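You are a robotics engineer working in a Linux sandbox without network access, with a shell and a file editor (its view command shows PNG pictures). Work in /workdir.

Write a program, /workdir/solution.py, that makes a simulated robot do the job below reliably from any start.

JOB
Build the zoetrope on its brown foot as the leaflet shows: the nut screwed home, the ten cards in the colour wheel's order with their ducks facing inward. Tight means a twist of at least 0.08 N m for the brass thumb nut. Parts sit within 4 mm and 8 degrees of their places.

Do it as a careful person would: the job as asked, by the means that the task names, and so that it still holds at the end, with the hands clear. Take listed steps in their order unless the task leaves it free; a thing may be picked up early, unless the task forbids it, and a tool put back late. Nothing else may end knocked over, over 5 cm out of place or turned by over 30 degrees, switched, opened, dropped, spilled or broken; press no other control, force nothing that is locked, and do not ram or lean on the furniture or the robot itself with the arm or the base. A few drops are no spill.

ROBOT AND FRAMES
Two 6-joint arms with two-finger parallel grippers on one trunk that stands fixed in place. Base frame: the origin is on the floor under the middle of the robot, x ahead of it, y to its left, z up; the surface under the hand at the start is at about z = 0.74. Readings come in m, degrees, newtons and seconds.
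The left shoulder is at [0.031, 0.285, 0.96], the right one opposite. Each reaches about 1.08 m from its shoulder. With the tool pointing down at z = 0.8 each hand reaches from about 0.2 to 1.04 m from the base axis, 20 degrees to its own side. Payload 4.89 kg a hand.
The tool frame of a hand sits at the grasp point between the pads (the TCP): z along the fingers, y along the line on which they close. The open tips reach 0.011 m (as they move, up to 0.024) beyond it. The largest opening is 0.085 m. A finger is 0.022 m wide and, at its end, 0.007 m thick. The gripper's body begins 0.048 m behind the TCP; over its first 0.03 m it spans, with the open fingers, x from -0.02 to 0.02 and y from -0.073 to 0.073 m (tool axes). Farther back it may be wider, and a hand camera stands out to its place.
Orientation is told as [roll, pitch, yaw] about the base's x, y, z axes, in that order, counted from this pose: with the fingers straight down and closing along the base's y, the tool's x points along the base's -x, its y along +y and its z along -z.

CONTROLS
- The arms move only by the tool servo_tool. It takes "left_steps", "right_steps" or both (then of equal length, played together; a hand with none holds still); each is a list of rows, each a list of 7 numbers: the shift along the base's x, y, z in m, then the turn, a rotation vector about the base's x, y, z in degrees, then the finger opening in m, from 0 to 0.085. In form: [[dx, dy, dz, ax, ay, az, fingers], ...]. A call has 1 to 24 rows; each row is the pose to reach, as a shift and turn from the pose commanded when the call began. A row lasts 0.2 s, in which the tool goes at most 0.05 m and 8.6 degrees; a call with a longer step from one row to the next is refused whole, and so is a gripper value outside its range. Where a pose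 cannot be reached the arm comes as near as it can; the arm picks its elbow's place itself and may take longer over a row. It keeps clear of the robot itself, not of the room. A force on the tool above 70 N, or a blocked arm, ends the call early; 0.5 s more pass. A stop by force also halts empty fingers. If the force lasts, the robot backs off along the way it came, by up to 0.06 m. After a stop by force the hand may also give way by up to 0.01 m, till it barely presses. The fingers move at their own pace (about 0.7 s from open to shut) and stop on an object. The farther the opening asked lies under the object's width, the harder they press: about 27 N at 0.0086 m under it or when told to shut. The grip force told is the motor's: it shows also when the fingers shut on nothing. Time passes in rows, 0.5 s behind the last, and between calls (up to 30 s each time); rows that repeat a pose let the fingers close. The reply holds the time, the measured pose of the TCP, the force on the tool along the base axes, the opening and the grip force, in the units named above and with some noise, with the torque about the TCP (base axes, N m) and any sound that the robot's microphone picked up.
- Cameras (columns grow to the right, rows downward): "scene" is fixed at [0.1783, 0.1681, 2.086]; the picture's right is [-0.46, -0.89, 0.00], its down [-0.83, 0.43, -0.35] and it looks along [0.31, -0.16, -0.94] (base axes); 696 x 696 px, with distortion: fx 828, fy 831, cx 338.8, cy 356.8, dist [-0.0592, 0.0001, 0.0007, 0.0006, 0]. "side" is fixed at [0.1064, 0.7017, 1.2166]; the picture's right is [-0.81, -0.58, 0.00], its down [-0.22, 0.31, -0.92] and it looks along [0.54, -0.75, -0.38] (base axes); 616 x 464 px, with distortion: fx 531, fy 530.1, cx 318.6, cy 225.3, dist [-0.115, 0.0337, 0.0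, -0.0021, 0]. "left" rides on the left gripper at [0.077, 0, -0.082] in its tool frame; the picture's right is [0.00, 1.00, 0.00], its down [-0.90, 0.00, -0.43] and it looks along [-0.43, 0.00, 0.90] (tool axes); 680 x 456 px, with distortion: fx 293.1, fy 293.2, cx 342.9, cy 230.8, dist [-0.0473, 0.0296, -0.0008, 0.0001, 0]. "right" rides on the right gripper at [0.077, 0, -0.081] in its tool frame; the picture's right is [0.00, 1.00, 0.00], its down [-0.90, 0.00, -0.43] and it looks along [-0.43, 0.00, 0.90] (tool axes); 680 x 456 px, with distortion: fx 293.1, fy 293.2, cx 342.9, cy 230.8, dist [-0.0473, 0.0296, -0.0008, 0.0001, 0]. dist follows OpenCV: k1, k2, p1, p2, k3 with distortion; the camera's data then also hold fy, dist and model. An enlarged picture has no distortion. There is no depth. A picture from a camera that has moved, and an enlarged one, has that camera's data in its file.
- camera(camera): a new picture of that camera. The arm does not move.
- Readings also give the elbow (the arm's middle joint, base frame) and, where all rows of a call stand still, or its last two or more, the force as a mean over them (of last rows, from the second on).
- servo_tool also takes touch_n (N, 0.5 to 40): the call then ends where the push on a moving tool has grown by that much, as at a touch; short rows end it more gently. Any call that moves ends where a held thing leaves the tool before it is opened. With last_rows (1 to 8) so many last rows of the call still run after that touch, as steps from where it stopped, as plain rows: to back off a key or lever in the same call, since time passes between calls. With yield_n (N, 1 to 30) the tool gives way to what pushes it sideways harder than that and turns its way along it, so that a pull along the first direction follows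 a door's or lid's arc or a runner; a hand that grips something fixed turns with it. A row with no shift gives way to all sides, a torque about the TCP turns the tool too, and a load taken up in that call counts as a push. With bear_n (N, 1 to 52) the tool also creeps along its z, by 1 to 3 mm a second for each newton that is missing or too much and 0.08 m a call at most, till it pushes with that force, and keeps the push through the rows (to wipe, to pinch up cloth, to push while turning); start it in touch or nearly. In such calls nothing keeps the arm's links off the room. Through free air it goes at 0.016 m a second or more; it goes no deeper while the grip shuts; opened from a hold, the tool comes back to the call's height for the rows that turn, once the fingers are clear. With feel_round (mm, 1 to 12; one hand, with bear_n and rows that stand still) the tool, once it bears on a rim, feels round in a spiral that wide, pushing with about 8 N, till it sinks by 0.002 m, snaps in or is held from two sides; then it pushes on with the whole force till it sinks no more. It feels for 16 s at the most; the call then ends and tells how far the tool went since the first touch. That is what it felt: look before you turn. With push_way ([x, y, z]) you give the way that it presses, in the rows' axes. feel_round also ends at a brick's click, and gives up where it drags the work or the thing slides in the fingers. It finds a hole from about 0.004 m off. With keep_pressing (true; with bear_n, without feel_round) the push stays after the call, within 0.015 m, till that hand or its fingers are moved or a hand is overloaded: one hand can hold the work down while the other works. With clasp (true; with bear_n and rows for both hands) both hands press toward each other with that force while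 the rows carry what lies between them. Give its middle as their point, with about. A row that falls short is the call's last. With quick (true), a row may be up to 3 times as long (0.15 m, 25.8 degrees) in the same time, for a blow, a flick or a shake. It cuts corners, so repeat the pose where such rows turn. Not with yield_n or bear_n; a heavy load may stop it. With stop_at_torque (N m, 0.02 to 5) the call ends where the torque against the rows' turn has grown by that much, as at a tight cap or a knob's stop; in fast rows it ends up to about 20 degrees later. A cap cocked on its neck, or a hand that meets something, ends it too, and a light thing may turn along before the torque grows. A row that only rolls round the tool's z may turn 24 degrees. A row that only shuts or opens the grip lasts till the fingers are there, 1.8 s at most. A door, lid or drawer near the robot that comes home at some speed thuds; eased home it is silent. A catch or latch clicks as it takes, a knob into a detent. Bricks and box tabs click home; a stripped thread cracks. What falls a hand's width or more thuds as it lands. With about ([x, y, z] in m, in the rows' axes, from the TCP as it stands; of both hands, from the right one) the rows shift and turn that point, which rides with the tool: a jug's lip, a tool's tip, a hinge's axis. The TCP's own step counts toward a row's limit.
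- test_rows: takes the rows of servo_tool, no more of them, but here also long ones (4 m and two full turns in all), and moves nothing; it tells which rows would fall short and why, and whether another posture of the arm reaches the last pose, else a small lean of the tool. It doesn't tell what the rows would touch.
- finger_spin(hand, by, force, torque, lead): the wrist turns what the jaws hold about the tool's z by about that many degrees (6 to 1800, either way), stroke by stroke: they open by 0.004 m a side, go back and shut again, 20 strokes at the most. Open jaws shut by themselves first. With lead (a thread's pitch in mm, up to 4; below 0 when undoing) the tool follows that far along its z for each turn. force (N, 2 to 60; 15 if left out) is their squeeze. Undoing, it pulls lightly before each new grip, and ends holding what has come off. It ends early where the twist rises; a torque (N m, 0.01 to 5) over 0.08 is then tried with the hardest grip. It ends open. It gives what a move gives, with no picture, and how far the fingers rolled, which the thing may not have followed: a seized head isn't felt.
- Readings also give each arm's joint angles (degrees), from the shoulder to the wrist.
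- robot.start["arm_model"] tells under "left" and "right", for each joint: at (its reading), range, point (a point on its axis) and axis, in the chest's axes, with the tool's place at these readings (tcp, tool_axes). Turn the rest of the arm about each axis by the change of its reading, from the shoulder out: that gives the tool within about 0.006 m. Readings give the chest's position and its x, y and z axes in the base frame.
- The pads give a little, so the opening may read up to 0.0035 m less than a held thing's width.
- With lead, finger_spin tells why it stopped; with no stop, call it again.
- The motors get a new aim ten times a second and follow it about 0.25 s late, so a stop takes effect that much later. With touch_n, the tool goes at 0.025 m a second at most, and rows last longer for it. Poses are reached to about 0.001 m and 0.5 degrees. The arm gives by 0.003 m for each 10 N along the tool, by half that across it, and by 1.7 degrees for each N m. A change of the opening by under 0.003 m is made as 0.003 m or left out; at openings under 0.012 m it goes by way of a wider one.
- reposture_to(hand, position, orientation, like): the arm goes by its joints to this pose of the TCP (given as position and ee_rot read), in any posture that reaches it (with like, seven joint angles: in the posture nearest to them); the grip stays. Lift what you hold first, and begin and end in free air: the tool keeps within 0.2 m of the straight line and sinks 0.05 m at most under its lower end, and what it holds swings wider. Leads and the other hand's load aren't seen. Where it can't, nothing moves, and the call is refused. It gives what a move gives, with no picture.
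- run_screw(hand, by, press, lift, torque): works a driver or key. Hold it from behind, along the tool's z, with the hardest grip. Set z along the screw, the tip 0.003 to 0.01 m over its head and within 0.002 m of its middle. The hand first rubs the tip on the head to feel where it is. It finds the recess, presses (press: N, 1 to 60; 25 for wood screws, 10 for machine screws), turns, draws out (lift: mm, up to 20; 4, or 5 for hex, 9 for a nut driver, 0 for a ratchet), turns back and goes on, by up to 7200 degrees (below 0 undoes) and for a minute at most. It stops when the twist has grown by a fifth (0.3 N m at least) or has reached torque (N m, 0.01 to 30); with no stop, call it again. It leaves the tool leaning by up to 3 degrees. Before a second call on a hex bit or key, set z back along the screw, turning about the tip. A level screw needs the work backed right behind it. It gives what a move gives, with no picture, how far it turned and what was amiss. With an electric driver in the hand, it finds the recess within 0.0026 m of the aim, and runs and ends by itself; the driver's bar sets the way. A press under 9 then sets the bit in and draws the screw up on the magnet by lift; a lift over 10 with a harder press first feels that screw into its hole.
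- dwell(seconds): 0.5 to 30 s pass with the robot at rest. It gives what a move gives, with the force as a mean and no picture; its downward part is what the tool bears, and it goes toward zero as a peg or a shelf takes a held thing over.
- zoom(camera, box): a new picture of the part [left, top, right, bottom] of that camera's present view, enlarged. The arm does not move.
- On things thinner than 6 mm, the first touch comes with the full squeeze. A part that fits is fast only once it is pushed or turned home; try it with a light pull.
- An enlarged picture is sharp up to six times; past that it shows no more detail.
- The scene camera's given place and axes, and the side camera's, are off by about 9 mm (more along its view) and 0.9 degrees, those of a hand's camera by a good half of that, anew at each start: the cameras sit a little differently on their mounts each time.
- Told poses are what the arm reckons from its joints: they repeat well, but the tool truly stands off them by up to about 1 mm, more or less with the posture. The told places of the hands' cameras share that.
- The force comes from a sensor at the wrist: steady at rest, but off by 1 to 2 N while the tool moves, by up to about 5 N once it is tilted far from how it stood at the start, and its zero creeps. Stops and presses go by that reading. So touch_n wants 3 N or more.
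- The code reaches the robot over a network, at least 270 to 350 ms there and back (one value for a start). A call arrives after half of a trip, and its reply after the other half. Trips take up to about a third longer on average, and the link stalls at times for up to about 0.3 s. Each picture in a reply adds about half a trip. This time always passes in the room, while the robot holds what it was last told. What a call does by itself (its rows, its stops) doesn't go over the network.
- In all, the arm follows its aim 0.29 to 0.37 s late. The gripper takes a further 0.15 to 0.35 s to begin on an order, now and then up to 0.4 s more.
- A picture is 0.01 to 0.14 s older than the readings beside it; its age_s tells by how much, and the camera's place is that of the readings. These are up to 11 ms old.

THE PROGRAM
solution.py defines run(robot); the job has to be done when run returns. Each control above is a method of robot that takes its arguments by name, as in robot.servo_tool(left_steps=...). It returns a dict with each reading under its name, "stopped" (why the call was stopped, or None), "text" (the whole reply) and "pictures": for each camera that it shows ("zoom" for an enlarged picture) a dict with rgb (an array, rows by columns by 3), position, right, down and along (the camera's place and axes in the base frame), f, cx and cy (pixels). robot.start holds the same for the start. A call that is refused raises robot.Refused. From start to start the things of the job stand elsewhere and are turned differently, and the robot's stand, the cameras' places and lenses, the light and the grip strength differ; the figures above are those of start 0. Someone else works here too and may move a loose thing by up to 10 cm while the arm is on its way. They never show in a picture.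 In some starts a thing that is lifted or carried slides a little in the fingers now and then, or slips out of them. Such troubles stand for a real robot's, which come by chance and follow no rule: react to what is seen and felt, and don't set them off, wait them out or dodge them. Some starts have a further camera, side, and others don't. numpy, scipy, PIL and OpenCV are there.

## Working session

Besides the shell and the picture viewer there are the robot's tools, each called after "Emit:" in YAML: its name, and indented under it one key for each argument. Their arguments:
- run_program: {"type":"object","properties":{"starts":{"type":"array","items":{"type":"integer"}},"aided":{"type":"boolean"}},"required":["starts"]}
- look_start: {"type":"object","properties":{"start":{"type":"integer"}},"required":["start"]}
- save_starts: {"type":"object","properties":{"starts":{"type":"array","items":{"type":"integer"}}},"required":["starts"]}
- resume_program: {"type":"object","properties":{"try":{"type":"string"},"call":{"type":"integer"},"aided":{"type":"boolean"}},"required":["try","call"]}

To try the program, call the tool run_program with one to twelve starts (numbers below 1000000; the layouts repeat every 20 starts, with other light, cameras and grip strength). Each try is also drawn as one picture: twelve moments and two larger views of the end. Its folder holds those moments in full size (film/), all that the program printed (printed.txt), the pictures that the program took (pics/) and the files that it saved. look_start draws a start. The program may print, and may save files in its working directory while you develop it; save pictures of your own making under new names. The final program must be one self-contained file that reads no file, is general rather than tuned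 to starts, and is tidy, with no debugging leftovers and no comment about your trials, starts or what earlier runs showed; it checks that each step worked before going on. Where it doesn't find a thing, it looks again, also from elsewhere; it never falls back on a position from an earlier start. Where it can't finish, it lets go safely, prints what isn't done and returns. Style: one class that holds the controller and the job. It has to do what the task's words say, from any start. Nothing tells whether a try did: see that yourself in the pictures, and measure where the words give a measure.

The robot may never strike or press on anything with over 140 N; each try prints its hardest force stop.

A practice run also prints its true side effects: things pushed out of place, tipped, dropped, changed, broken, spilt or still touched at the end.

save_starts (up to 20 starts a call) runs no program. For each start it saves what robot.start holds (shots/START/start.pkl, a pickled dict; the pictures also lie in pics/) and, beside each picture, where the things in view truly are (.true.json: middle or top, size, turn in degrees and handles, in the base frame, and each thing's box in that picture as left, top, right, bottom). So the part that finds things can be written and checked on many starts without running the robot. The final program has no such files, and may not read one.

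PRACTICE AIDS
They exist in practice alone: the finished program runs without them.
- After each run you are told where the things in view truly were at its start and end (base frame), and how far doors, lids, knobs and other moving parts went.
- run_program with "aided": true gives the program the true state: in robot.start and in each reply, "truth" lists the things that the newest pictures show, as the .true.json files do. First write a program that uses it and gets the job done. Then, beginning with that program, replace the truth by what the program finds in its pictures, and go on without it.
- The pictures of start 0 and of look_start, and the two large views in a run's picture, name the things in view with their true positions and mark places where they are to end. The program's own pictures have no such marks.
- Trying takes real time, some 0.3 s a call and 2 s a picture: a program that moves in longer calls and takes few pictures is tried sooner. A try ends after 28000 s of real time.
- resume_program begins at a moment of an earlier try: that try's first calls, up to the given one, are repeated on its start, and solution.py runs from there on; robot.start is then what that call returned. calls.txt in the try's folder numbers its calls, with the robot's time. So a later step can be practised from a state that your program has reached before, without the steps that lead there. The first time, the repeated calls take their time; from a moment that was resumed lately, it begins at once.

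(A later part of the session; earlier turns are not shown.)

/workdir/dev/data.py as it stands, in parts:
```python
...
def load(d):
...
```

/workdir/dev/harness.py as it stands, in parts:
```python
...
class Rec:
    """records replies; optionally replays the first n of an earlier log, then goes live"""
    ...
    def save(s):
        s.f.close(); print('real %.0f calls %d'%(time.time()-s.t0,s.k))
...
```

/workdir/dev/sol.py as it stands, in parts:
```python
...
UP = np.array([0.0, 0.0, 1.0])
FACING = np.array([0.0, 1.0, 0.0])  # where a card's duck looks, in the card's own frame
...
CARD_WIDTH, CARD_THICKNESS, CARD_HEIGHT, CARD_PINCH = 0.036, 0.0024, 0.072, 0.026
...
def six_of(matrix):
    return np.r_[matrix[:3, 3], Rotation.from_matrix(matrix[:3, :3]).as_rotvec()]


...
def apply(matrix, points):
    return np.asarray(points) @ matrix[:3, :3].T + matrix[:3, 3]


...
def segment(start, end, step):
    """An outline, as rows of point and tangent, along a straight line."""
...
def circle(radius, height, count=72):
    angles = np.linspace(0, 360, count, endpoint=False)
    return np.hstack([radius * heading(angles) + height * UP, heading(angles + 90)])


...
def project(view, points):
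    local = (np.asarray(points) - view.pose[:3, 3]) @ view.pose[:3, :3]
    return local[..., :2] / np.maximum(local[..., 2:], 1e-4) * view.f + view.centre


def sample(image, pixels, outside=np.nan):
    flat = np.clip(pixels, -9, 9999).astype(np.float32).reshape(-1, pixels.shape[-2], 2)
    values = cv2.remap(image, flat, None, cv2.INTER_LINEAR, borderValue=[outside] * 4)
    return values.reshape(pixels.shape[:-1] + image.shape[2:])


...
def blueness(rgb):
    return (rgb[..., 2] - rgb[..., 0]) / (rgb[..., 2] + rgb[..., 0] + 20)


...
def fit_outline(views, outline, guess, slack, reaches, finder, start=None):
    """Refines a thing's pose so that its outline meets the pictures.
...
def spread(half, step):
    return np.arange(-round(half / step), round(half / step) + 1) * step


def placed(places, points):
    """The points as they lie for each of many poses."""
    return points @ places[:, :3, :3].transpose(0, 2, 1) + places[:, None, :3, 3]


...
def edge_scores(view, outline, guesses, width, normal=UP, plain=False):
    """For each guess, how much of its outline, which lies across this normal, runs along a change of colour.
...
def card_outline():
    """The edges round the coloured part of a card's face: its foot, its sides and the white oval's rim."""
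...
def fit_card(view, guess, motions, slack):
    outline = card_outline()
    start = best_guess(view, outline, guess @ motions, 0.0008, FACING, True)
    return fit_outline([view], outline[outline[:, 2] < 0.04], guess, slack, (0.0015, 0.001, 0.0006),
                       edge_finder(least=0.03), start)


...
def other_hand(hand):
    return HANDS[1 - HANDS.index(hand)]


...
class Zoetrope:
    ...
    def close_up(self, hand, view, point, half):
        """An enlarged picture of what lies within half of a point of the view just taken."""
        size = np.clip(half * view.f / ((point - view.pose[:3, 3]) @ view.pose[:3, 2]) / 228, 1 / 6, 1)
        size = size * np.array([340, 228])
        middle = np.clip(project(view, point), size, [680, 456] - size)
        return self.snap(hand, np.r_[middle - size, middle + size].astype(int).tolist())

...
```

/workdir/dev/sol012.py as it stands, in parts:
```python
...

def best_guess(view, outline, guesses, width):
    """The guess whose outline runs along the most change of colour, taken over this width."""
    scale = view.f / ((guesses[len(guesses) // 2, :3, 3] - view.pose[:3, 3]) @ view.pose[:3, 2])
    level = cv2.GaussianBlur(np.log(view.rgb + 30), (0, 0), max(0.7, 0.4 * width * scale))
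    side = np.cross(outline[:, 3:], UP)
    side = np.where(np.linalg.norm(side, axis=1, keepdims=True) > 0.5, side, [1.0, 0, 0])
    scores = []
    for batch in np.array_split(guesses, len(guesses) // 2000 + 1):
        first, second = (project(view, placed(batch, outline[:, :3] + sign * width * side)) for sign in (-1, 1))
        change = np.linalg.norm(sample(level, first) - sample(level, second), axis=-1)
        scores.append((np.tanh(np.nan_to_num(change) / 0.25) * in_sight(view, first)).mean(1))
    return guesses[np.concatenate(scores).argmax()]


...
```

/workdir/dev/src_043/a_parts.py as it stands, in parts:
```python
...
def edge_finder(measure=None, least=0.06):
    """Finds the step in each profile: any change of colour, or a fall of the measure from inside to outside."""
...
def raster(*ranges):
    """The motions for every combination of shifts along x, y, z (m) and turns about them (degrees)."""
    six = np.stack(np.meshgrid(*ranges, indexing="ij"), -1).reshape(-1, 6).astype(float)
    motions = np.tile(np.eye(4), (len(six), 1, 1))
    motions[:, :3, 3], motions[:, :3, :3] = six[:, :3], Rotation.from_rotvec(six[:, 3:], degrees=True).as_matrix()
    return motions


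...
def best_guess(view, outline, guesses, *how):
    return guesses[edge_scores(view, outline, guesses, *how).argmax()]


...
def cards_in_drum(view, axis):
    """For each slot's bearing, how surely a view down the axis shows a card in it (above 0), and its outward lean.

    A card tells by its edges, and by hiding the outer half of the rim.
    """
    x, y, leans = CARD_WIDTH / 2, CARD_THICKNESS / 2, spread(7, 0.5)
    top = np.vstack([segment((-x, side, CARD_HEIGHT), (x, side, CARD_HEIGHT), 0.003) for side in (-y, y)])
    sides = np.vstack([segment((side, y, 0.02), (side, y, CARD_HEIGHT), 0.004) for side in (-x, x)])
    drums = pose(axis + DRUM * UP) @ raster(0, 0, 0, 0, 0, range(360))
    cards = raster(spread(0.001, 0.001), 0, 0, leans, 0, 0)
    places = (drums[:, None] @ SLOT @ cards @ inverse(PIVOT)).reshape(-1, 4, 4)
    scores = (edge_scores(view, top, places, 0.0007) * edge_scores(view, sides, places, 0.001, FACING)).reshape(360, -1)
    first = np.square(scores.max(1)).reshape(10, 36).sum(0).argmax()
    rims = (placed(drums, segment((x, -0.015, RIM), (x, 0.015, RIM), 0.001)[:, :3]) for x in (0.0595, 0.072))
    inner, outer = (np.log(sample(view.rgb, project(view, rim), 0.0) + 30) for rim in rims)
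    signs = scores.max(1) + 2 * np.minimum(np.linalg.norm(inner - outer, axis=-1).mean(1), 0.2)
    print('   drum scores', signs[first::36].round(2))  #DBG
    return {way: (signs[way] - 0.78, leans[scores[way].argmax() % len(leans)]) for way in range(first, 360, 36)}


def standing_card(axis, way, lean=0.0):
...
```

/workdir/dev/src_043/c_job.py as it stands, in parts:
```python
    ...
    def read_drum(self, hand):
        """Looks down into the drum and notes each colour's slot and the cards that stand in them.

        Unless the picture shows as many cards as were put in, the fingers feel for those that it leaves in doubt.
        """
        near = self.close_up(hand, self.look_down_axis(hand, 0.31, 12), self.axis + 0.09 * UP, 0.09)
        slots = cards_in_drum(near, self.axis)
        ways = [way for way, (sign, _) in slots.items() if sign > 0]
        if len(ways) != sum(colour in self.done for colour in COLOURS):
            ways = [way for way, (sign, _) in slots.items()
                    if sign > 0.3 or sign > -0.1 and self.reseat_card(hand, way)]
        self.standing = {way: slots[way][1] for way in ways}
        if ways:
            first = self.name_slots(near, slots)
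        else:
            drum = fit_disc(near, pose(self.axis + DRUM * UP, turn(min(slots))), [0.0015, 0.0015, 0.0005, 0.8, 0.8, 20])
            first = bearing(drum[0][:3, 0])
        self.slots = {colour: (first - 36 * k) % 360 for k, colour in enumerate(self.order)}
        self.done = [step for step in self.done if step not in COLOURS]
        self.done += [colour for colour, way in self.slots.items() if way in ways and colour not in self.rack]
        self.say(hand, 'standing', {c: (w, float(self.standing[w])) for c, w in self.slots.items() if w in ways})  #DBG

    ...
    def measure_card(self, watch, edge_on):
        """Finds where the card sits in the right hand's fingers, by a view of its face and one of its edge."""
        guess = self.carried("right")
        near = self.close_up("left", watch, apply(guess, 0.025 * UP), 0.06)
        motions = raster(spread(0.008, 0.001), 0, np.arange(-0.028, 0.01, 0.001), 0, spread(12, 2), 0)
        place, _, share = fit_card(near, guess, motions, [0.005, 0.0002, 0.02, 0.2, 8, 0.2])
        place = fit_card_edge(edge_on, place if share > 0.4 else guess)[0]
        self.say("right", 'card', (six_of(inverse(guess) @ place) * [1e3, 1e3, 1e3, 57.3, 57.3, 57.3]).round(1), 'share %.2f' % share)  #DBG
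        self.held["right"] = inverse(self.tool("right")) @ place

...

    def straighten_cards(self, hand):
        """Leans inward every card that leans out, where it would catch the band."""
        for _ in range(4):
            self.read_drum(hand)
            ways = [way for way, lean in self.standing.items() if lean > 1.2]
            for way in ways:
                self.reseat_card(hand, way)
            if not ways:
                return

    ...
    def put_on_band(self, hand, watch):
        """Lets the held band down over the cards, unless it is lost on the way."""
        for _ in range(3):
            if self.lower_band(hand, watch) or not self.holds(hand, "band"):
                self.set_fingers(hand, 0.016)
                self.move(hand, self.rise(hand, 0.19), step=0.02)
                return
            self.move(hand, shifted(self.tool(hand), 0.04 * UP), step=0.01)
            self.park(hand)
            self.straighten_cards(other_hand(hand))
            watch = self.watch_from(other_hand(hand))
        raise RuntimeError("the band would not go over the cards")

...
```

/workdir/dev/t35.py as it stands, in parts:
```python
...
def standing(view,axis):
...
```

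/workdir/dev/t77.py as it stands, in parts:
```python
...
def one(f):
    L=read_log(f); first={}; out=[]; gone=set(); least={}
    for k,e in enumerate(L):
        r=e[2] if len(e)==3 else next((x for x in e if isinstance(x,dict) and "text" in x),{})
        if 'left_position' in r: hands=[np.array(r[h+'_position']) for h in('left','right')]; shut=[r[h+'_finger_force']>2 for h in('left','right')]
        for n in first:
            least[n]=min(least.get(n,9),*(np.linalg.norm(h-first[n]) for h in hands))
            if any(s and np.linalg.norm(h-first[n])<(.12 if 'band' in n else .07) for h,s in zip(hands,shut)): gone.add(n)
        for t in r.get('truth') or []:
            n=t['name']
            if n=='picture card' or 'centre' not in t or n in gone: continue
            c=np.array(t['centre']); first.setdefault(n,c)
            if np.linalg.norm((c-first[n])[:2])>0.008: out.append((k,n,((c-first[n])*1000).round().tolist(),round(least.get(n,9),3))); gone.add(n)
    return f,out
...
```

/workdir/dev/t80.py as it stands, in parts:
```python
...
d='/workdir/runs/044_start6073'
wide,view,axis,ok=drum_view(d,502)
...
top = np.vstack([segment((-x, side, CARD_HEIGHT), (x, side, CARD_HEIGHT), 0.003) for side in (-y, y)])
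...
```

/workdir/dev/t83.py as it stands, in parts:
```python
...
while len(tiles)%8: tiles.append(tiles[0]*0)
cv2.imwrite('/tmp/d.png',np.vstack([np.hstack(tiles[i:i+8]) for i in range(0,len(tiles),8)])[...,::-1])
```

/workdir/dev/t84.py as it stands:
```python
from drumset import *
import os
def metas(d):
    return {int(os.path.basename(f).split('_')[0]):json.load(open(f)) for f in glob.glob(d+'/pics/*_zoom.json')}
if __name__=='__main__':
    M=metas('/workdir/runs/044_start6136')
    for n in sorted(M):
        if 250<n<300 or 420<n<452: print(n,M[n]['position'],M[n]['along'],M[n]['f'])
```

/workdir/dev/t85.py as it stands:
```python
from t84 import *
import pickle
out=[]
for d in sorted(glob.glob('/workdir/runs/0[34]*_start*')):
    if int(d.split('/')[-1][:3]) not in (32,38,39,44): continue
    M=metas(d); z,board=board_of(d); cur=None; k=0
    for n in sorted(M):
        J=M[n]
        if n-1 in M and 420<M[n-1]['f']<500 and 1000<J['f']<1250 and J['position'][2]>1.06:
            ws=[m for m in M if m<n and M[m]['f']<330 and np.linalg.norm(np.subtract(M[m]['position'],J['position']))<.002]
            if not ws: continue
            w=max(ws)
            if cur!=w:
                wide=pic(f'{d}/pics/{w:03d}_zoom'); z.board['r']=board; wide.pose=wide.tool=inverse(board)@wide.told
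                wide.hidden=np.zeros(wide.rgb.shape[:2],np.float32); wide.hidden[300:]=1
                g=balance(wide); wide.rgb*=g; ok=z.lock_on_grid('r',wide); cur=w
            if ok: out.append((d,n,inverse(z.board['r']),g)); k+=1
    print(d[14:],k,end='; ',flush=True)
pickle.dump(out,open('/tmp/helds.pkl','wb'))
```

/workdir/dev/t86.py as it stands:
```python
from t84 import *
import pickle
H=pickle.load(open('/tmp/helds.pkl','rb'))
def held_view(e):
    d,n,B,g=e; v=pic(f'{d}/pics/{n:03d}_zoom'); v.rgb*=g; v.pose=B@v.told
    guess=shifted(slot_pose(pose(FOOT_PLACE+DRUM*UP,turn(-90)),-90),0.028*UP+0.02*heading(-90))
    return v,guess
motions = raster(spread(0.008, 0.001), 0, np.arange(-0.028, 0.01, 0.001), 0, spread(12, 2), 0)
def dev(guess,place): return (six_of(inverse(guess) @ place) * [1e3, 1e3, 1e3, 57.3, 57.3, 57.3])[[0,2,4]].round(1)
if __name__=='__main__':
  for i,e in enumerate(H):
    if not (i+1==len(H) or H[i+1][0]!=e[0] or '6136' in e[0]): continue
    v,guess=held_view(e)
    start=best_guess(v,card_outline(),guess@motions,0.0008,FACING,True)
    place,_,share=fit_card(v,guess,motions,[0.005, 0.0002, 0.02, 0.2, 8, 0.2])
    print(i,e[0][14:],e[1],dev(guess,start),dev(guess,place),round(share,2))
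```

```bash
cd /workdir/dev; cat > t87.py <<'EOF'
from t86 import *
ims=[]
for i in (265,266):
    v,guess=held_view(H[i]); place,_,share=fit_card(v,guess,motions,[0.005, 0.0002, 0.02, 0.2, 8, 0.2])
    im=np.clip(v.rgb*.8,0,255).astype(np.uint8).copy()
    for P,c in ((guess,(0,160,0)),(place,(255,0,255))):
        for p in project(v,apply(P,card_outline()[:,:3])): cv2.circle(im,tuple(p.round().astype(int)),1,c,-1)
    s=edge_scores(v,card_outline(),guess@motions,0.0008,FACING,True).reshape(17,38,13).max((0,2)); print(s.round(2))
    ims.append(im)
cv2.imwrite('/tmp/d.png',np.hstack(ims)[...,::-1])
EOF
python3 t87.py; grep -h "in slot" ../runs/03[0-7]*/dbg.txt | python3 -c "
import sys,re,numpy as np
Z=[];F=[]
for l in sys.stdin:
    a=re.search(r'in slot \[([^\]]*)\]',l); f=re.search(r'F \[([^\]]*)\]',l)
    Z.append(float(a.group(1).split()[2])); F.append(float(f.group(1).split(',')[2]))
Z=np.array(Z);F=np.array(F);print(len(Z)); q=[0,1,5,25,50,75,95,99,100]; print(np.percentile(Z,q)); print(np.percentile(F,q))
"; grep -h " card \[" ../runs/0[1-4]*/dbg.txt | python3 -c "
import sys,re,numpy as np
V=[]
for l in sys.stdin:
    a=re.search(r' r card \[([^\]]*)\]',l)
    if a: V.append([float(x) for x in a.group(1).split()])
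V=np.array([v for v in V if len(v)==6]);print(len(V)); print(V[(np.abs(V[:,2])>5)|(np.abs(V[:,4])>4)][:,[0,2,4]].tolist())
"; sed -n '/def play/,/def move/p;/def move/,/def [a-z_]*(/p' src/b_robot.py | head -70
```

```text
[0.35 0.31 0.34 0.44 0.37 0.28 0.26 0.26 0.26 0.25 0.24 0.25 0.26 0.26 0.27 0.27 0.27 0.28 0.27 0.28 0.27 0.28 0.28 0.28 0.28 0.29 0.3  0.43 0.42 0.32 0.3  0.3  0.3  0.3  0.3  0.28 0.29 0.33]
[0.35 0.31 0.31 0.42 0.39 0.29 0.27 0.26 0.25 0.25 0.25 0.25 0.24 0.25 0.25 0.26 0.26 0.26 0.26 0.26 0.26 0.26 0.26 0.27 0.27 0.27 0.27 0.27 0.28 0.34 0.42 0.34 0.3  0.3  0.3  0.29 0.29 0.28]
301
[-2.1 -1.9 -1.7 -1.4 -1.1 -0.8 19.6 20.3 28. ]
[-1.6 -1.  -0.4  0.3  1.   1.6  2.7  3.5  4.1]
608
[[4.0, -9.1, -2.7], [-1.8, -8.5, -0.1], [0.3, -6.7, -0.3], [0.1, -11.2, 0.4], [-0.9, -13.0, 0.0], [1.7, -9.1, -0.2], [0.3, -10.8, -0.2], [-0.1, -10.2, 0.5], [0.5, -18.2, -3.6], [-0.9, -19.5, -3.4], [-0.5, -21.0, 0.3], [-0.4, -19.8, 3.6], [-0.3, -20.8, 0.3], [0.8, -9.2, 0.0], [0.5, -18.2, -7.2], [0.2, -21.1, -0.5], [-0.1, -21.4, -0.3], [0.8, -14.0, -0.3], [0.2, -20.9, 0.4], [0.2, -19.1, 3.2], [0.2, -21.8, -0.4], [-0.2, -20.4, -0.3], [-0.2, -21.4, 0.4], [-0.4, -9.7, 0.5], [-0.4, -7.5, 0.2], [1.2, -6.8, -0.1], [0.1, -14.7, 0.1]]
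    def play(self, hand, path, **options):
        """Runs the tool through poses of the board's frame; returns why it stopped early, if it did."""
        origin = self.told_tool(hand)
        path = [self.board[hand] @ place for place in path]
        for first in range(0, len(path), 24):
            rows = [[*(place[:3, 3] - origin[:3, 3]),
                     *Rotation.from_matrix(place[:3, :3] @ origin[:3, :3].T).as_rotvec(degrees=True),
                     self.opening[hand]] for place in path[first:first + 24]]
            carriers = [carrier for carrier in HANDS if self.loaded(carrier)]
            self.state = self.robot.servo_tool(**{hand + "_steps": np.array(rows).tolist()}, **options)
            if carriers:
                self.last_place = self.carried(carriers[0])[:3, 3]
            if self.state["stopped"]:
                self.say(hand, 'STOP ' + self.state["stopped"][:110])  #DBG
                return self.state["stopped"]
            origin = path[first:first + 24][-1]
        return None

    def move(self, hand, *goals, step=0.04, settle=1, **options):
    def move(self, hand, *goals, step=0.04, settle=1, **options):
        """Goes to each goal in a straight line, turning the wrist the way that keeps within its range."""
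        path, here = [], self.tool(hand)
        for goal in goals:
            start, end = (np.r_[place[:3, 3], tool_angles(place)] for place in (here, goal))
            way = end - start
            degrees = np.hypot(abs(way[3]) + abs(way[4]), way[5])
            count = int(np.ceil(max(1, np.linalg.norm(way[:3]) / step, degrees / 7.5)))
            path += [tool_pose(row[:3], *row[3:]) for row in np.linspace(start, end, count + 1)[1:]]
            here = goal
        return self.play(hand, path + path[-1:] * settle, **options)

    def set_fingers(self, hand, opening):
```

View /tmp/d.png

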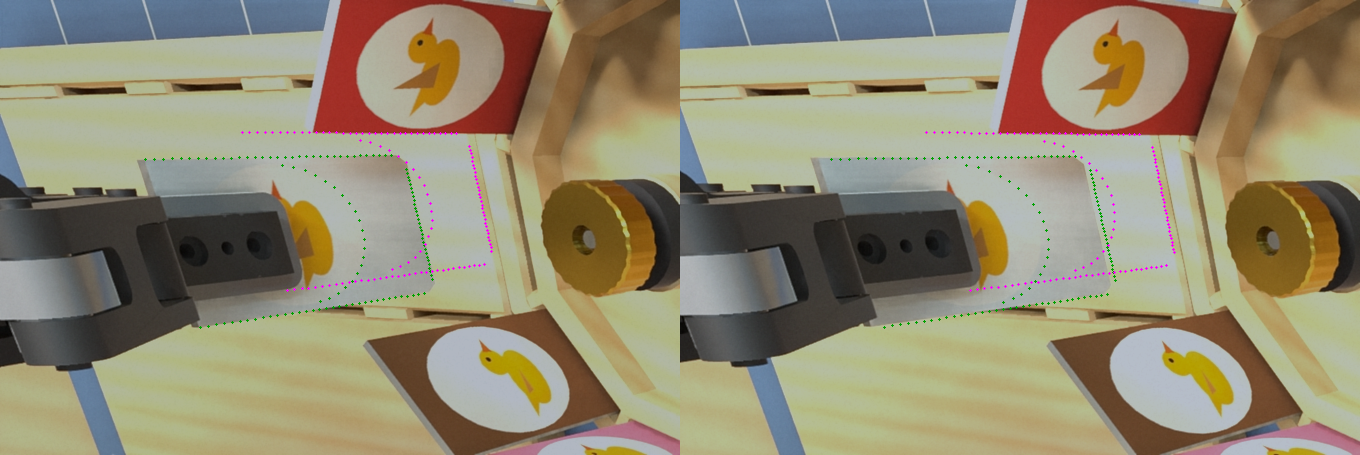

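```bash
cd /workdir/dev; sed -i 's/not in (32,38,39,44)/<27/; s/0\[34\]\*_start/0[234]*_start/; s/    M=metas(d); z,board/    if not os.path.exists(d+"\/pics\/000_scene.png"): continue\n    M=metas(d); z,board/' t85.py; python3 t85.py >/dev/null; cat > t88.py <<'EOF'
from t86 import *
duck=np.array([[x,CARD_THICKNESS/2,z] for x in spread(0.006,0.003) for z in np.arange(0.030,0.047,0.002)])
out=[]
for i,e in enumerate(H):
    v,guess=held_view(e); P=guess@motions
    s=edge_scores(v,card_outline(),P,0.0008,FACING,True)
    y=-blueness(sample(cv2.GaussianBlur(v.rgb,(0,0),2),project(v,placed(P,duck)),0.0))
    out.append((s.astype(np.float16),y.max(1).astype(np.float16),y[s.argmax()].astype(np.float16)))
pickle.dump(out,open('/tmp/heldsR.pkl','wb')); print(len(out))
EOF
time python3 t88.py
```

```text
650
real	2m8.938s
user	1m59.775s
sys	0m11.308s
```

```bash
cd /workdir/dev; cat > t89.py <<'EOF'
from t86 import *
R=pickle.load(open('/tmp/heldsR.pkl','rb'))
six=np.array([six_of(m) for m in motions])[:,[0,2,4]]*[1e3,1e3,57.3]
Y=np.array([r[1][r[0].argmax()] for r in R],float); print(np.percentile(Y,[0,.5,1,2,5,25,50,95]))
res=[]
for i,(s,y,_) in enumerate(R):
    s=s.astype(float); y=y.astype(float)
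    new=s*np.clip(0.4+y,0.5,0.85)
    a,b=s.argmax(),new.argmax()
    far=(np.abs(six[:,1]-six[b,1])>3)|(np.abs(six[:,0]-six[b,0])>4)
    res.append((s[far].max()/s[b],new[far].max()/new[b],i,a,b,y[a],y[b]))
for r in sorted(res,key=lambda r:-max(r[:2]))[:25]+[None]+sorted(res,key=lambda r:r[5])[:12]+[None]+[r for r in res if r[3]!=r[4]]:
    if r is None: print(); continue
    print(r[2],H[r[2]][0][14:],H[r[2]][1],'%.2f %.2f'%r[:2],six[r[3]].round(),six[r[4]].round(),'%.2f %.2f'%r[5:], R[r[2]][0].max())
EOF
python3 t89.py
```

```text
[0.044 0.099 0.102 0.106 0.113 0.455 0.818 0.875]
119 033_start2058 479 1.63 0.99 [-1.  2.  2.] [  4. -27.   0.] 0.12 0.86 0.573
288 036_start4214 418 1.61 0.98 [-3. -1.  2.] [  5. -27.  -2.] 0.12 0.85 0.579
591 044_start6094 304 1.59 0.97 [ 0. -1.  0.] [  4. -28.   0.] 0.12 0.87 0.575
412 038_start5168 298 1.59 0.99 [-4.  2.  2.] [  8. -26. -10.] 0.13 0.88 0.547
234 035_start4162 644 1.59 0.99 [1. 2. 0.] [  8. -28.  -8.] 0.11 0.82 0.5347
551 042_start5315 485 1.58 0.94 [0. 1. 0.] [  5. -27.  -2.] 0.11 0.85 0.5845
109 033_start2018 301 1.55 0.95 [2. 2. 0.] [  8. -28.  -6.] 0.12 0.87 0.5264
22 030_start2028 309 1.55 0.96 [-2.  1.  2.] [  6. -27.  -4.] 0.13 0.90 0.551
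362 038_start5063 320 1.52 0.94 [-2.  0.  2.] [  5. -27.  -2.] 0.13 0.86 0.549
632 044_start6178 302 1.50 0.90 [0. 2. 2.] [  5. -27.  -2.] 0.11 0.86 0.5215
392 038_start5126 309 1.48 0.92 [1. 1. 0.] [  8. -28.  -8.] 0.11 0.87 0.4773
32 030_start2041 494 1.32 0.89 [-2.  1.  2.] [  8. -27.  -6.] 0.11 0.85 0.4739
245 035_start4177 317 1.26 0.80 [ 3.  2. -2.] [  5. -27.  -2.] 0.12 0.88 0.4502
269 036_start4177 473 1.03 0.84 [0. 1. 2.] [  8. -10.  -4.] 0.11 0.84 0.3386
618 044_start6136 443 1.01 0.76 [ -5. -25.   0.] [ 0. -1.  0.] 0.04 0.82 0.4368
619 044_start6136 516 1.01 0.71 [ -5. -25.   0.] [0. 2. 0.] 0.04 0.81 0.4238
50 030_start2077 325 1.01 0.79 [ -8. -27.  -2.] [  6. -25.   0.] 0.25 0.59 0.3103
266 036_start4177 311 0.60 1.00 [1. 2. 0.] [1. 2. 0.] 0.11 0.11 0.593
197 034_start4155 404 0.99 0.99 [  6. -27.   0.] [  6. -27.   0.] 0.56 0.56 0.3
546 042_start5231 358 0.60 0.99 [0. 1. 2.] [0. 1. 2.] 0.11 0.11 0.57
128 033_start2063 289 0.61 0.99 [-2.  1.  2.] [-2.  1.  2.] 0.12 0.12 0.545
622 044_start6157 354 0.61 0.98 [2. 1. 0.] [2. 1. 0.] 0.13 0.13 0.579
571 044_start6052 296 0.60 0.96 [ 1.  0. -2.] [ 1.  0. -2.] 0.13 0.13 0.591
293 036_start4214 636 0.78 0.96 [  7. -27.   0.] [  7. -27.   0.] 0.12 0.12 0.2416
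324 036_start4256 325 0.59 0.96 [1. 2. 0.] [1. 2. 0.] 0.12 0.12 0.594

619 044_start6136 516 1.01 0.71 [ -5. -25.   0.] [0. 2. 0.] 0.04 0.81 0.4238
618 044_start6136 443 1.01 0.76 [ -5. -25.   0.] [ 0. -1.  0.] 0.04 0.82 0.4368
465 039_start5336 322 0.56 0.56 [-1.  1.  0.] [-1.  1.  0.] 0.09 0.09 0.796
268 036_start4177 467 0.50 0.60 [0. 1. 0.] [0. 1. 0.] 0.10 0.10 0.682
138 033_start2082 329 0.51 0.87 [2. 1. 0.] [2. 1. 0.] 0.10 0.10 0.6733
482 039_start5399 307 0.53 0.81 [3. 0. 0.] [3. 0. 0.] 0.10 0.10 0.726
235 035_start4162 664 0.54 0.54 [2. 2. 0.] [2. 2. 0.] 0.10 0.10 0.748
492 041_start4162 574 0.55 0.91 [1. 1. 0.] [1. 1. 0.] 0.10 0.10 0.659
257 035_start4190 541 0.53 0.53 [2. 2. 0.] [2. 2. 0.] 0.10 0.10 0.7227
382 038_start5105 322 0.56 0.81 [-1.  0.  0.] [-1.  0.  0.] 0.10 0.10 0.7544
234 035_start4162 644 1.59 0.99 [1. 2. 0.] [  8. -28.  -8.] 0.11 0.82 0.5347
71 032_start3025 327 0.52 0.88 [2. 0. 0.] [2. 0. 0.] 0.11 0.11 0.6426

22 030_start2028 309 1.55 0.96 [-2.  1.  2.] [  6. -27.  -4.] 0.13 0.90 0.551
32 030_start2041 494 1.32 0.89 [-2.  1.  2.] [  8. -27.  -6.] 0.11 0.85 0.4739
50 030_start2077 325 1.01 0.79 [ -8. -27.  -2.] [  6. -25.   0.] 0.25 0.59 0.3103
109 033_start2018 301 1.55 0.95 [2. 2. 0.] [  8. -28.  -6.] 0.12 0.87 0.5264
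111 033_start2018 434 0.63 0.61 [0. 3. 0.] [ 2.  3. -2.] 0.44 0.44 0.533
118 033_start2058 461 0.55 0.52 [0. 1. 0.] [0. 0. 0.] 0.37 0.63 0.7485
119 033_start2058 479 1.63 0.99 [-1.  2.  2.] [  4. -27.   0.] 0.12 0.86 0.573
121 033_start2058 623 0.59 0.57 [0. 0. 0.] [0. 1. 0.] 0.42 0.45 0.698
234 035_start4162 644 1.59 0.99 [1. 2. 0.] [  8. -28.  -8.] 0.11 0.82 0.5347
245 035_start4177 317 1.26 0.80 [ 3.  2. -2.] [  5. -27.  -2.] 0.12 0.88 0.4502
269 036_start4177 473 1.03 0.84 [0. 1. 2.] [  8. -10.  -4.] 0.11 0.84 0.3386
280 036_start4203 507 0.58 0.54 [0. 2. 0.] [1. 2. 0.] 0.35 0.48 0.6836
288 036_start4214 418 1.61 0.98 [-3. -1.  2.] [  5. -27.  -2.] 0.12 0.85 0.579
345 038_start5021 359 0.57 0.52 [1. 1. 0.] [1. 2. 0.] 0.35 0.45 0.5664
362 038_start5063 320 1.52 0.94 [-2.  0.  2.] [  5. -27.  -2.] 0.13 0.86 0.549
392 038_start5126 309 1.48 0.92 [1. 1. 0.] [  8. -28.  -8.] 0.11 0.87 0.4773
412 038_start5168 298 1.59 0.99 [-4.  2.  2.] [  8. -26. -10.] 0.13 0.88 0.547
463 039_start5336 282 0.60 0.59 [-2.  1.  0.] [-2.  0.  0.] 0.36 0.61 0.7925
524 041_start5315 736 0.62 0.60 [-2.  2.  0.] [-2.  1.  0.] 0.34 0.48 0.7505
551 042_start5315 485 1.58 0.94 [0. 1. 0.] [  5. -27.  -2.] 0.11 0.85 0.5845
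552 042_start5315 502 0.65 0.57 [0. 2. 0.] [1. 1. 0.] 0.18 0.24 0.628
591 044_start6094 304 1.59 0.97 [ 0. -1.  0.] [  4. -28.   0.] 0.12 0.87 0.575
618 044_start6136 443 1.01 0.76 [ -5. -25.   0.] [ 0. -1.  0.] 0.04 0.82 0.4368
619 044_start6136 516 1.01 0.71 [ -5. -25.   0.] [0. 2. 0.] 0.04 0.81 0.4238
631 044_start6178 284 0.56 0.55 [2. 2. 0.] [2. 1. 0.] 0.43 0.63 0.7207
632 044_start6178 302 1.50 0.90 [0. 2. 2.] [  5. -27.  -2.] 0.11 0.86 0.5215
640 044_start6199 285 0.96 0.95 [  7. -25.  -8.] [  8. -24. -10.] 0.28 0.42 0.3035
```

```bash
cd /workdir/dev; cat > t89.py <<'EOF'
from t86 import *
R=pickle.load(open('/tmp/heldsR.pkl','rb'))
six=np.array([six_of(m) for m in motions])[:,[0,2,4]]*[1e3,1e3,57.3]
for sig in ((1e9,1e9,1e9),(12,40,1e9),(10,35,1e9),(10,30,30)):
  res=[]; prior=np.exp(-0.5*np.square(six/sig).sum(1))
  for i,(s,y,_) in enumerate(R):
    s=s.astype(float); new=s*prior
    a,b=s.argmax(),new.argmax()
    far=(np.abs(six[:,1]-six[b,1])>3)|(np.abs(six[:,0]-six[b,0])>4)
    if s.max()>.33: res.append((s[far].max()/s[b],new[far].max()/new[b],i,a,b))
  print(sig,len(res),sum(r[3]!=r[4] for r in res),sum(np.abs(six[r[3]]-six[r[4]]).max()>2.1 for r in res))
  for r in sorted(res,key=lambda r:-r[1])[:9]:
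    print('  ',r[2],H[r[2]][0][14:],H[r[2]][1],'%.2f %.2f'%r[:2],six[r[3]].round(),six[r[4]].round(), R[r[2]][0].max())
print([(r[2],six[r[4]].round().tolist(),round(r[1],2)) for r in res if six[r[4]][1]<-6])
print([(i,H[i][0][14:],H[i][1],float(r[0].max())) for i,r in enumerate(R) if r[0].max()<=.33])
EOF
python3 t89.py
```

```text
(1000000000.0, 1000000000.0, 1000000000.0) 633 0 0
   619 044_start6136 516 0.99 0.99 [ -5. -25.   0.] [ -5. -25.   0.] 0.4238
   618 044_start6136 443 0.99 0.99 [ -5. -25.   0.] [ -5. -25.   0.] 0.4368
   269 036_start4177 473 0.97 0.97 [0. 1. 2.] [0. 1. 2.] 0.3386
   380 038_start5105 283 0.95 0.95 [8. 0. 8.] [8. 0. 8.] 0.3723
   490 041_start4162 449 0.95 0.95 [-8.  1. -6.] [-8.  1. -6.] 0.403
   20 030_start2028 271 0.95 0.95 [  7. -25.  -8.] [  7. -25.  -8.] 0.3389
   410 038_start5168 257 0.95 0.95 [-8.  1. -8.] [-8.  1. -8.] 0.397
   107 033_start2018 261 0.92 0.92 [-8.  2. -6.] [-8.  2. -6.] 0.3726
   116 033_start2048 264 0.91 0.91 [-8.  0. -6.] [-8.  0. -6.] 0.403
(12, 40, 1000000000.0) 633 32 9
   209 035_start4126 298 0.94 1.00 [  6. -27.   0.] [  4. -27.   2.] 0.3604
   332 038_start5000 267 1.24 1.00 [  8. -28.  -8.] [  5.   1. -10.] 0.3435
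   30 030_start2041 456 1.39 0.95 [  8. -26.  -8.] [ 4. -1. -8.] 0.3774
   107 033_start2018 261 1.09 0.94 [-8.  2. -6.] [ 3.  2. -8.] 0.3726
   490 041_start4162 449 1.03 0.94 [-8.  1. -6.] [-6.  1. -8.] 0.403
   390 038_start5126 269 0.88 0.93 [  6. -27.   0.] [  6. -27.   0.] 0.3438
   232 035_start4162 553 0.91 0.91 [-8.  2. -6.] [-7.  2. -6.] 0.405
   410 038_start5168 257 0.95 0.91 [-8.  1. -8.] [-8.  1. -8.] 0.397
   59 032_start3018 259 0.77 0.88 [-8.  2. -4.] [-8.  2. -4.] 0.4377
(10, 35, 1000000000.0) 633 42 11
   410 038_start5168 257 0.95 0.99 [-8.  1. -8.] [-8.  1. -8.] 0.397
   332 038_start5000 267 1.28 0.99 [  8. -28.  -8.] [  4.   4. -10.] 0.3435
   209 035_start4126 298 0.94 0.99 [  6. -27.   0.] [  4. -27.   2.] 0.3604
   232 035_start4162 553 0.91 0.97 [-8.  2. -6.] [-7.  2. -6.] 0.405
   490 041_start4162 449 1.03 0.97 [-8.  1. -6.] [-6.  1. -8.] 0.403
   59 032_start3018 259 0.82 0.95 [-8.  2. -4.] [-7.  2. -6.] 0.4377
   390 038_start5126 269 0.95 0.94 [  6. -27.   0.] [  4. -27.   2.] 0.3438
   87 032_start3067 276 1.01 0.94 [  6. -25.   0.] [  5. -24.   0.] 0.3325
   30 030_start2041 456 1.39 0.92 [  8. -26.  -8.] [ 4. -1. -8.] 0.3774
(10, 30, 30) 633 42 12
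   410 038_start5168 257 0.95 0.99 [-8.  1. -8.] [-8.  1. -8.] 0.397
   332 038_start5000 267 1.36 0.98 [  8. -28.  -8.] [ 3.  3. -8.] 0.3435
   390 038_start5126 269 0.95 0.96 [  6. -27.   0.] [  4. -27.   2.] 0.3438
   232 035_start4162 553 0.91 0.96 [-8.  2. -6.] [-7.  2. -6.] 0.405
   490 041_start4162 449 1.03 0.95 [-8.  1. -6.] [-6.  1. -8.] 0.403
   209 035_start4126 298 1.11 0.94 [  6. -27.   0.] [8. 2. 8.] 0.3604
   87 032_start3067 276 1.01 0.91 [  6. -25.   0.] [  5. -24.   0.] 0.3325
   59 032_start3018 259 0.77 0.91 [-8.  2. -4.] [-8.  2. -4.] 0.4377
   107 033_start2018 261 1.09 0.91 [-8.  2. -6.] [ 3.  2. -8.] 0.3726
[(0, [6.0, -24.0, 0.0], 0.84), (40, [4.0, -24.0, 2.0], 0.91), (69, [4.0, -25.0, 2.0], 0.89), (87, [5.0, -24.0, 0.0], 0.91), (91, [0.0, -8.0, 0.0], 0.52), (92, [2.0, -8.0, 0.0], 0.59), (162, [-1.0, -18.0, -2.0], 0.76), (174, [0.0, -21.0, 0.0], 0.74), (176, [-1.0, -19.0, 4.0], 0.66), (179, [6.0, -25.0, 0.0], 0.9), (186, [0.0, -18.0, -8.0], 0.66), (199, [2.0, -21.0, -2.0], 0.78), (202, [1.0, -21.0, 0.0], 0.82), (212, [0.0, -14.0, 0.0], 0.54), (214, [-1.0, -19.0, 0.0], 0.66), (223, [0.0, -18.0, 4.0], 0.66), (225, [0.0, -21.0, 0.0], 0.77), (241, [0.0, -20.0, 0.0], 0.76), (250, [0.0, -21.0, 0.0], 0.7), (297, [4.0, -27.0, 2.0], 0.88), (302, [1.0, -9.0, 0.0], 0.58), (360, [4.0, -25.0, 2.0], 0.82), (373, [0.0, -12.0, 2.0], 0.57), (374, [2.0, -7.0, 0.0], 0.55), (390, [4.0, -27.0, 2.0], 0.96), (432, [6.0, -25.0, 0.0], 0.87), (452, [4.0, -25.0, 2.0], 0.87), (500, [4.0, -25.0, 2.0], 0.83), (533, [4.0, -25.0, 2.0], 0.9), (555, [2.0, -7.0, 0.0], 0.52), (565, [0.0, -8.0, 0.0], 0.58), (589, [4.0, -17.0, 0.0], 0.63), (620, [6.0, -24.0, 0.0], 0.84)]
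[(50, '030_start2077', 325, 0.310302734375), (126, '033_start2063', 251, 0.306884765625), (167, '034_start4101', 288, 0.28515625), (181, '034_start4126', 255, 0.3212890625), (187, '034_start4139', 248, 0.313232421875), (197, '034_start4155', 404, 0.300048828125), (220, '035_start4155', 453, 0.307373046875), (243, '035_start4177', 278, 0.32666015625), (264, '036_start4177', 271, 0.315185546875), (276, '036_start4203', 264, 0.326171875), (293, '036_start4214', 636, 0.2415771484375), (341, '038_start5021', 285, 0.300537109375), (400, '038_start5147', 270, 0.317626953125), (523, '041_start5315', 268, 0.31396484375), (579, '044_start6073', 289, 0.329345703125), (599, '044_start6115', 269, 0.323486328125), (640, '044_start6199', 285, 0.303466796875)]
```

```bash
cd /workdir/dev; cat > t90.py <<'EOF'
from t86 import *
R=pickle.load(open('/tmp/heldsR.pkl','rb'))
six=np.array([six_of(m) for m in motions])[:,[0,2,4]]*[1e3,1e3,57.3]
for sig in ((1e9,1e9,1e9),(12,40,1e9),(12,50,1e9),(15,45,1e9),(40,40,1e9)):
  res=[]; prior=np.exp(-0.5*np.square(six/sig).sum(1))
  for i,(s,y,_) in enumerate(R):
    if i==0 or H[i-1][0]!=H[i][0]: continue
    s=s.astype(float); new=s*prior
    a,b=s.argmax(),new.argmax()
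    far=(np.abs(six[:,1]-six[b,1])>3)|(np.abs(six[:,0]-six[b,0])>4)
    if s.max()>.33: res.append((s[far].max()/s[b],new[far].max()/new[b],i,a,b))
  print(sig,len(res),sum(r[3]!=r[4] for r in res),[(r[2],six[r[3]].round().tolist(),six[r[4]].round().tolist()) for r in res if np.abs(six[r[3]]-six[r[4]]).max()>2.1])
  print('    ',[(r[2],round(r[1],2),int(six[r[4]][1])) for r in sorted(res,key=lambda r:-r[1])[:16]])
EOF
python3 t90.py; grep -n "best_guess(\|fit_card(" src/*.py
```

```text
(1000000000.0, 1000000000.0, 1000000000.0) 580 0 []
     [(619, 0.99, -24), (618, 0.99, -24), (269, 0.97, 1), (206, 0.8, 0), (245, 0.79, 2), (649, 0.78, 0), (639, 0.78, 0), (241, 0.77, -19), (399, 0.76, 0), (568, 0.76, 0), (32, 0.76, 1), (598, 0.74, 0), (263, 0.74, 0), (509, 0.74, -1), (307, 0.73, 0), (359, 0.73, -1)]
(12, 40, 1000000000.0) 580 13 [(189, [-2.0, 0.0, 2.0], [1.0, 0.0, -2.0]), (618, [-5.0, -25.0, 0.0], [0.0, -1.0, 0.0]), (619, [-5.0, -25.0, 0.0], [0.0, 2.0, 0.0])]
     [(269, 0.82, 1), (619, 0.77, 2), (618, 0.77, 0), (202, 0.76, -20), (241, 0.74, -19), (162, 0.73, -17), (199, 0.73, -20), (225, 0.7, -21), (277, 0.7, 1), (174, 0.68, -20), (206, 0.68, 0), (340, 0.67, -1), (441, 0.67, 0), (369, 0.67, -1), (19, 0.67, 1), (359, 0.67, -1)]
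(12, 50, 1000000000.0) 580 13 [(189, [-2.0, 0.0, 2.0], [1.0, 0.0, -2.0]), (618, [-5.0, -25.0, 0.0], [0.0, -1.0, 0.0]), (619, [-5.0, -25.0, 0.0], [0.0, 2.0, 0.0])]
     [(269, 0.83, 1), (618, 0.82, 0), (619, 0.82, 2), (241, 0.75, -19), (202, 0.75, -20), (162, 0.72, -17), (199, 0.72, -20), (277, 0.7, 1), (225, 0.68, -21), (206, 0.68, 0), (340, 0.67, -1), (19, 0.67, 1), (441, 0.67, 0), (369, 0.67, -1), (359, 0.67, -1), (174, 0.67, -20)]
(15, 45, 1000000000.0) 580 9 [(189, [-2.0, 0.0, 2.0], [1.0, 0.0, -2.0]), (618, [-5.0, -25.0, 0.0], [0.0, -1.0, 0.0]), (619, [-5.0, -25.0, 0.0], [0.0, 2.0, 0.0])]
     [(269, 0.86, 1), (619, 0.82, 2), (618, 0.82, 0), (202, 0.75, -20), (241, 0.74, -19), (162, 0.72, -17), (199, 0.72, -20), (225, 0.69, -21), (206, 0.68, 0), (174, 0.67, -20), (340, 0.67, -1), (19, 0.67, 1), (441, 0.67, 0), (369, 0.67, -1), (359, 0.67, -1), (277, 0.67, 1)]
(40, 40, 1000000000.0) 580 2 [(618, [-5.0, -25.0, 0.0], [0.0, -1.0, 0.0]), (619, [-5.0, -25.0, 0.0], [0.0, 2.0, 0.0])]
     [(269, 0.92, 1), (619, 0.83, 2), (618, 0.83, 0), (202, 0.76, -20), (241, 0.74, -19), (162, 0.73, -17), (199, 0.73, -20), (225, 0.7, -21), (174, 0.68, -20), (189, 0.68, 0), (206, 0.68, 0), (340, 0.67, -1), (441, 0.67, 0), (369, 0.67, -1), (19, 0.67, 1), (359, 0.67, -1)]
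src/a_parts.py:222:def best_guess(view, outline, guesses, *how):
src/a_parts.py:228:    start = best_guess(view, outline(view, guess)[::2], guess @ motions, 0.0007)
src/a_parts.py:243:def fit_card(view, guess, motions, slack):
src/a_parts.py:245:    start = best_guess(view, outline, guess @ motions, 0.0008, FACING, True)
src/c_job.py:105:        start = best_guess(near, rim, pose(self.axis + TIP * UP) @ raster(shifts, shifts, 0, 0, 0, 0), 0.0003)
src/c_job.py:390:            start = best_guess(near, rim, guess @ raster(0, 0, heights, 0, 0, 0), 0.0006)
src/c_job.py:580:        place, _, share = fit_card(near, guess, motions, [0.005, 0.0002, 0.02, 0.2, 8, 0.2])
```

```bash
cd /workdir/dev; python3 - <<'EOF'
def sub(path,a,b):
    s=open(path).read(); assert s.count(a)==1,(path,a,s.count(a)); open(path,'w').write(s.replace(a,b))
P,C='src/a_parts.py','src/c_job.py'
sub(P,'''def fit_card(view, guess, motions, slack):
    outline = card_outline()
    start = best_guess(view, outline, guess @ motions, 0.0008, FACING, True)
    return fit_outline([view], outline[outline[:, 2] < 0.04], guess, slack, (0.0015, 0.001, 0.0006),
                       edge_finder(least=0.03), start)
''','''def fit_card(view, guess):
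    """Finds a held card by its face; of two outlines that fit alike, the one that has slid less counts."""
    outline = card_outline()
    slides = raster(spread(0.008, 0.001), 0, np.arange(-0.028, 0.01, 0.001), 0, spread(12, 2), 0)
    odds = np.exp(-0.5 * np.square(slides[:, [0, 2], 3] / [0.012, 0.04]).sum(1))
    start = guess @ slides[(odds * edge_scores(view, outline, guess @ slides, 0.0008, FACING, True)).argmax()]
    return fit_outline([view], outline[outline[:, 2] < 0.04], guess, [0.005, 0.0002, 0.02, 0.2, 8, 0.2],
                       (0.0015, 0.001, 0.0006), edge_finder(least=0.03), start)
''')
sub(C,'''        near = self.close_up("left", watch, apply(guess, 0.025 * UP), 0.06)
        motions = raster(spread(0.008, 0.001), 0, np.arange(-0.028, 0.01, 0.001), 0, spread(12, 2), 0)
        place, _, share = fit_card(near, guess, motions, [0.005, 0.0002, 0.02, 0.2, 8, 0.2])
''','''        place, _, share = fit_card(self.close_up("left", watch, apply(guess, 0.025 * UP), 0.06), guess)
''')
sub(P,'''    A card tells by its edges, and by hiding the outer half of the rim.
''','''    A card tells by its edges and by hiding the outer half of the rim; its lean, by the white strip on its top.
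''')
sub(P,'''    print('   drum scores', signs[first::36].round(2))  #DBG
''','''    print('   drum scores', signs[first::36].round(2))  #DBG
    strips = placed(places, segment((-x, 0, CARD_HEIGHT), (x, 0, CARD_HEIGHT), 0.003)[:, :3])
    scores *= np.percentile(sample(view.rgb, project(view, strips), 255.0).min(-1), 25, axis=1).reshape(360, -1)
''')
sub(C,'self.axis + 0.09 * UP, 0.09)\n        slots','self.axis + 0.09 * UP, 0.098)\n        slots')
sub(C,'''    def straighten_cards(self, hand):
        """Leans inward every card that leans out, where it would catch the band."""
        for _ in range(4):
            self.read_drum(hand)
            ways = [way for way, lean in self.standing.items() if lean > 1.2]
''','''    def straighten_cards(self, hand, every=False):
        """Leans inward the cards that are seen to lean out, where they would catch the band; or every card."""
        for again in range(4):
            self.read_drum(hand)
            ways = [way for way, lean in self.standing.items() if lean > 1.2 or every and not again]
''')
sub(C,'''        for _ in range(3):
            if self.lower_band''','''        for attempt in range(4):
            if self.lower_band''')
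sub(C,'self.straighten_cards(other_hand(hand))','self.straighten_cards(other_hand(hand), every=attempt == 1)')
EOF
grep -n "plain\|\*how" src/*.py; sed -n 203,228p src/a_parts.py; ./build.sh; python3 drumset.py; python3 - <<'EOF'
import sys; sys.path.insert(0,'/workdir/dev')
from t86 import *
for i in (617,618,619,202,241,162,269):
    v,g=held_view(H[i]); p,_,s=fit_card(v,g); print(i,dev(g,p),round(s,2))
EOF
```

```text
src/a_parts.py:203:def edge_scores(view, outline, guesses, width, normal=UP, plain=False):
src/a_parts.py:206:    With plain, only those points count that have one and the same colour on their inner side.
src/a_parts.py:216:        if plain:
src/a_parts.py:222:def best_guess(view, outline, guesses, *how):
src/a_parts.py:223:    return guesses[edge_scores(view, outline, guesses, *how).argmax()]
src/c_job.py:212:        place, plain = self.find(name) if caught is None else (caught, False)
src/c_job.py:226:            hover = shifted(tool, 0.06 * UP) if plain else tool @ pose([0, 0, -0.06])
src/c_job.py:227:            self.travel(hand, hover, max(0.16 if plain else 0.2, hover[2, 3]), settle=2)
src/c_job.py:228:            seen = self.measure(hand, name, place[:3, 3]) if plain else place
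src/c_job.py:230:                place, plain = self.search_part(name, place[:3, 3]), False
def edge_scores(view, outline, guesses, width, normal=UP, plain=False):
    """For each guess, how much of its outline, which lies across this normal, runs along a change of colour.

    With plain, only those points count that have one and the same colour on their inner side.
    """
    scale = view.f / ((guesses[len(guesses) // 2, :3, 3] - view.pose[:3, 3]) @ view.pose[:3, 2])
    level = cv2.GaussianBlur(np.log(view.rgb + 30), (0, 0), max(0.7, 0.4 * width * scale))
    outward = width * np.cross(outline[:, 3:], normal)
    scores = []
    for batch in np.array_split(guesses, len(guesses) // 2000 + 1):
        pixels = [project(view, placed(batch, outline[:, :3] + side)) for side in (-outward, outward)]
        inside, outside = (sample(level, side) for side in pixels)
        score = np.tanh(np.linalg.norm(inside - outside, axis=-1) / 0.25) * in_sight(view, pixels[0])
        if plain:
            score *= np.exp(-np.square((inside - np.median(inside, 1, keepdims=True)) / 0.25).sum(-1))
        scores.append(np.nan_to_num(score).mean(1))
    return np.concatenate(scores)


def best_guess(view, outline, guesses, *how):
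    return guesses[edge_scores(view, outline, guesses, *how).argmax()]


def fit_ring(view, name, guess, slack, motions):
    outline = ring_outline(name)
    start = best_guess(view, outline(view, guess)[::2], guess @ motions, 0.0007)
   drum scores [1.33 1.32 1.35 1.39 1.23 1.39 1.4  1.15 1.3  1.25]
True [-0.06   0.001  0.   ] [-0.06   0.001  0.309] {21: (0.55, -0.5), 57: (0.54, -4.5), 93: (0.57, -0.5), 129: (0.61, -0.5), 165: (0.45, 3.0), 201: (0.61, -0.5), 237: (0.62, 0.0), 273: (0.37, -4.0), 309: (0.52, 0.5), 345: (0.47, -4.0)}
   drum scores [1.34 1.32 1.35 1.39 1.21 1.39 1.39 1.14 1.32 1.26]
True [-0.06   0.001  0.   ] [-0.06   0.     0.309] {20: (0.56, -0.5), 56: (0.54, -4.5), 92: (0.57, -0.5), 128: (0.61, -0.5), 164: (0.43, 3.0), 200: (0.61, -0.5), 236: (0.61, -0.5), 272: (0.36, -4.0), 308: (0.54, -4.0), 344: (0.48, -4.0)}
   drum scores [1.35 1.34 1.38 1.39 1.23 1.39 1.4  1.14 1.36 1.27]
True [-0.06  0.    0.  ] [-0.061 -0.001  0.309] {19: (0.57, -0.5), 55: (0.56, -4.5), 91: (0.6, -0.5), 127: (0.61, -0.5), 163: (0.45, 3.0), 199: (0.61, -0.5), 235: (0.62, 0.0), 271: (0.36, -4.0), 307: (0.58, -3.5), 343: (0.49, -4.0)}
617 [ 0.2 -0.   0. ] 0.8
618 [-0.1 -0.6  0.1] 0.77
619 [-0.1  1.9 -0.4] 0.69
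202 [  1.1 -20.3  -0.6] 0.64
241 [  0.3 -20.2  -0.5] 0.7
162 [  0.1 -18.6  -3.5] 0.91
269 [ 1.2  0.5 -0.3] 0.7
```

```bash
cd /workdir/dev; python3 - <<'EOF'
p='src/a_parts.py'; s=open(p).read()
s=s.replace('''def best_guess(view, outline, guesses, *how):
    return guesses[edge_scores(view, outline, guesses, *how).argmax()]''','''def best_guess(view, outline, guesses, width):
    return guesses[edge_scores(view, outline, guesses, width).argmax()]''')
open(p,'w').write(s)
EOF
./build.sh; cp sol.py sol045.py; cat > wrap045.py <<'EOF'
import sys, traceback
sys.path.insert(0,'/workdir/dev')
from sol045 import *
from harness import Rec
np.set_printoptions(precision=4,suppress=True,linewidth=200,legacy='1.25')
class Z(Zoetrope):
    fails=2
    def lower_band(self,hand,watch):
        ok=super().lower_band(hand,watch); print('LOWER',ok)
        if ok and self.fails: self.fails-=1; return False
        return ok
    def read_drum(self,hand):
        super().read_drum(hand)
        print('   TRUE tilts',[t['tilt'] for t in self.robot.now if 'picture card' in t['name']])
def run(robot):
    keep=sys.stdout; sys.stdout=open('dbg.txt','w',buffering=1); msg='ok'
    r=Rec(robot); z=Z(r)
    try: z.run()
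    except Exception as e: traceback.print_exc(file=sys.stdout); msg=repr(e)
    r.save(); sys.stdout=keep; print(msg, z.done[-1:], 'band' in z.done)
EOF
cp wrap045.py /workdir/solution.py
```

```text
(no output)
```

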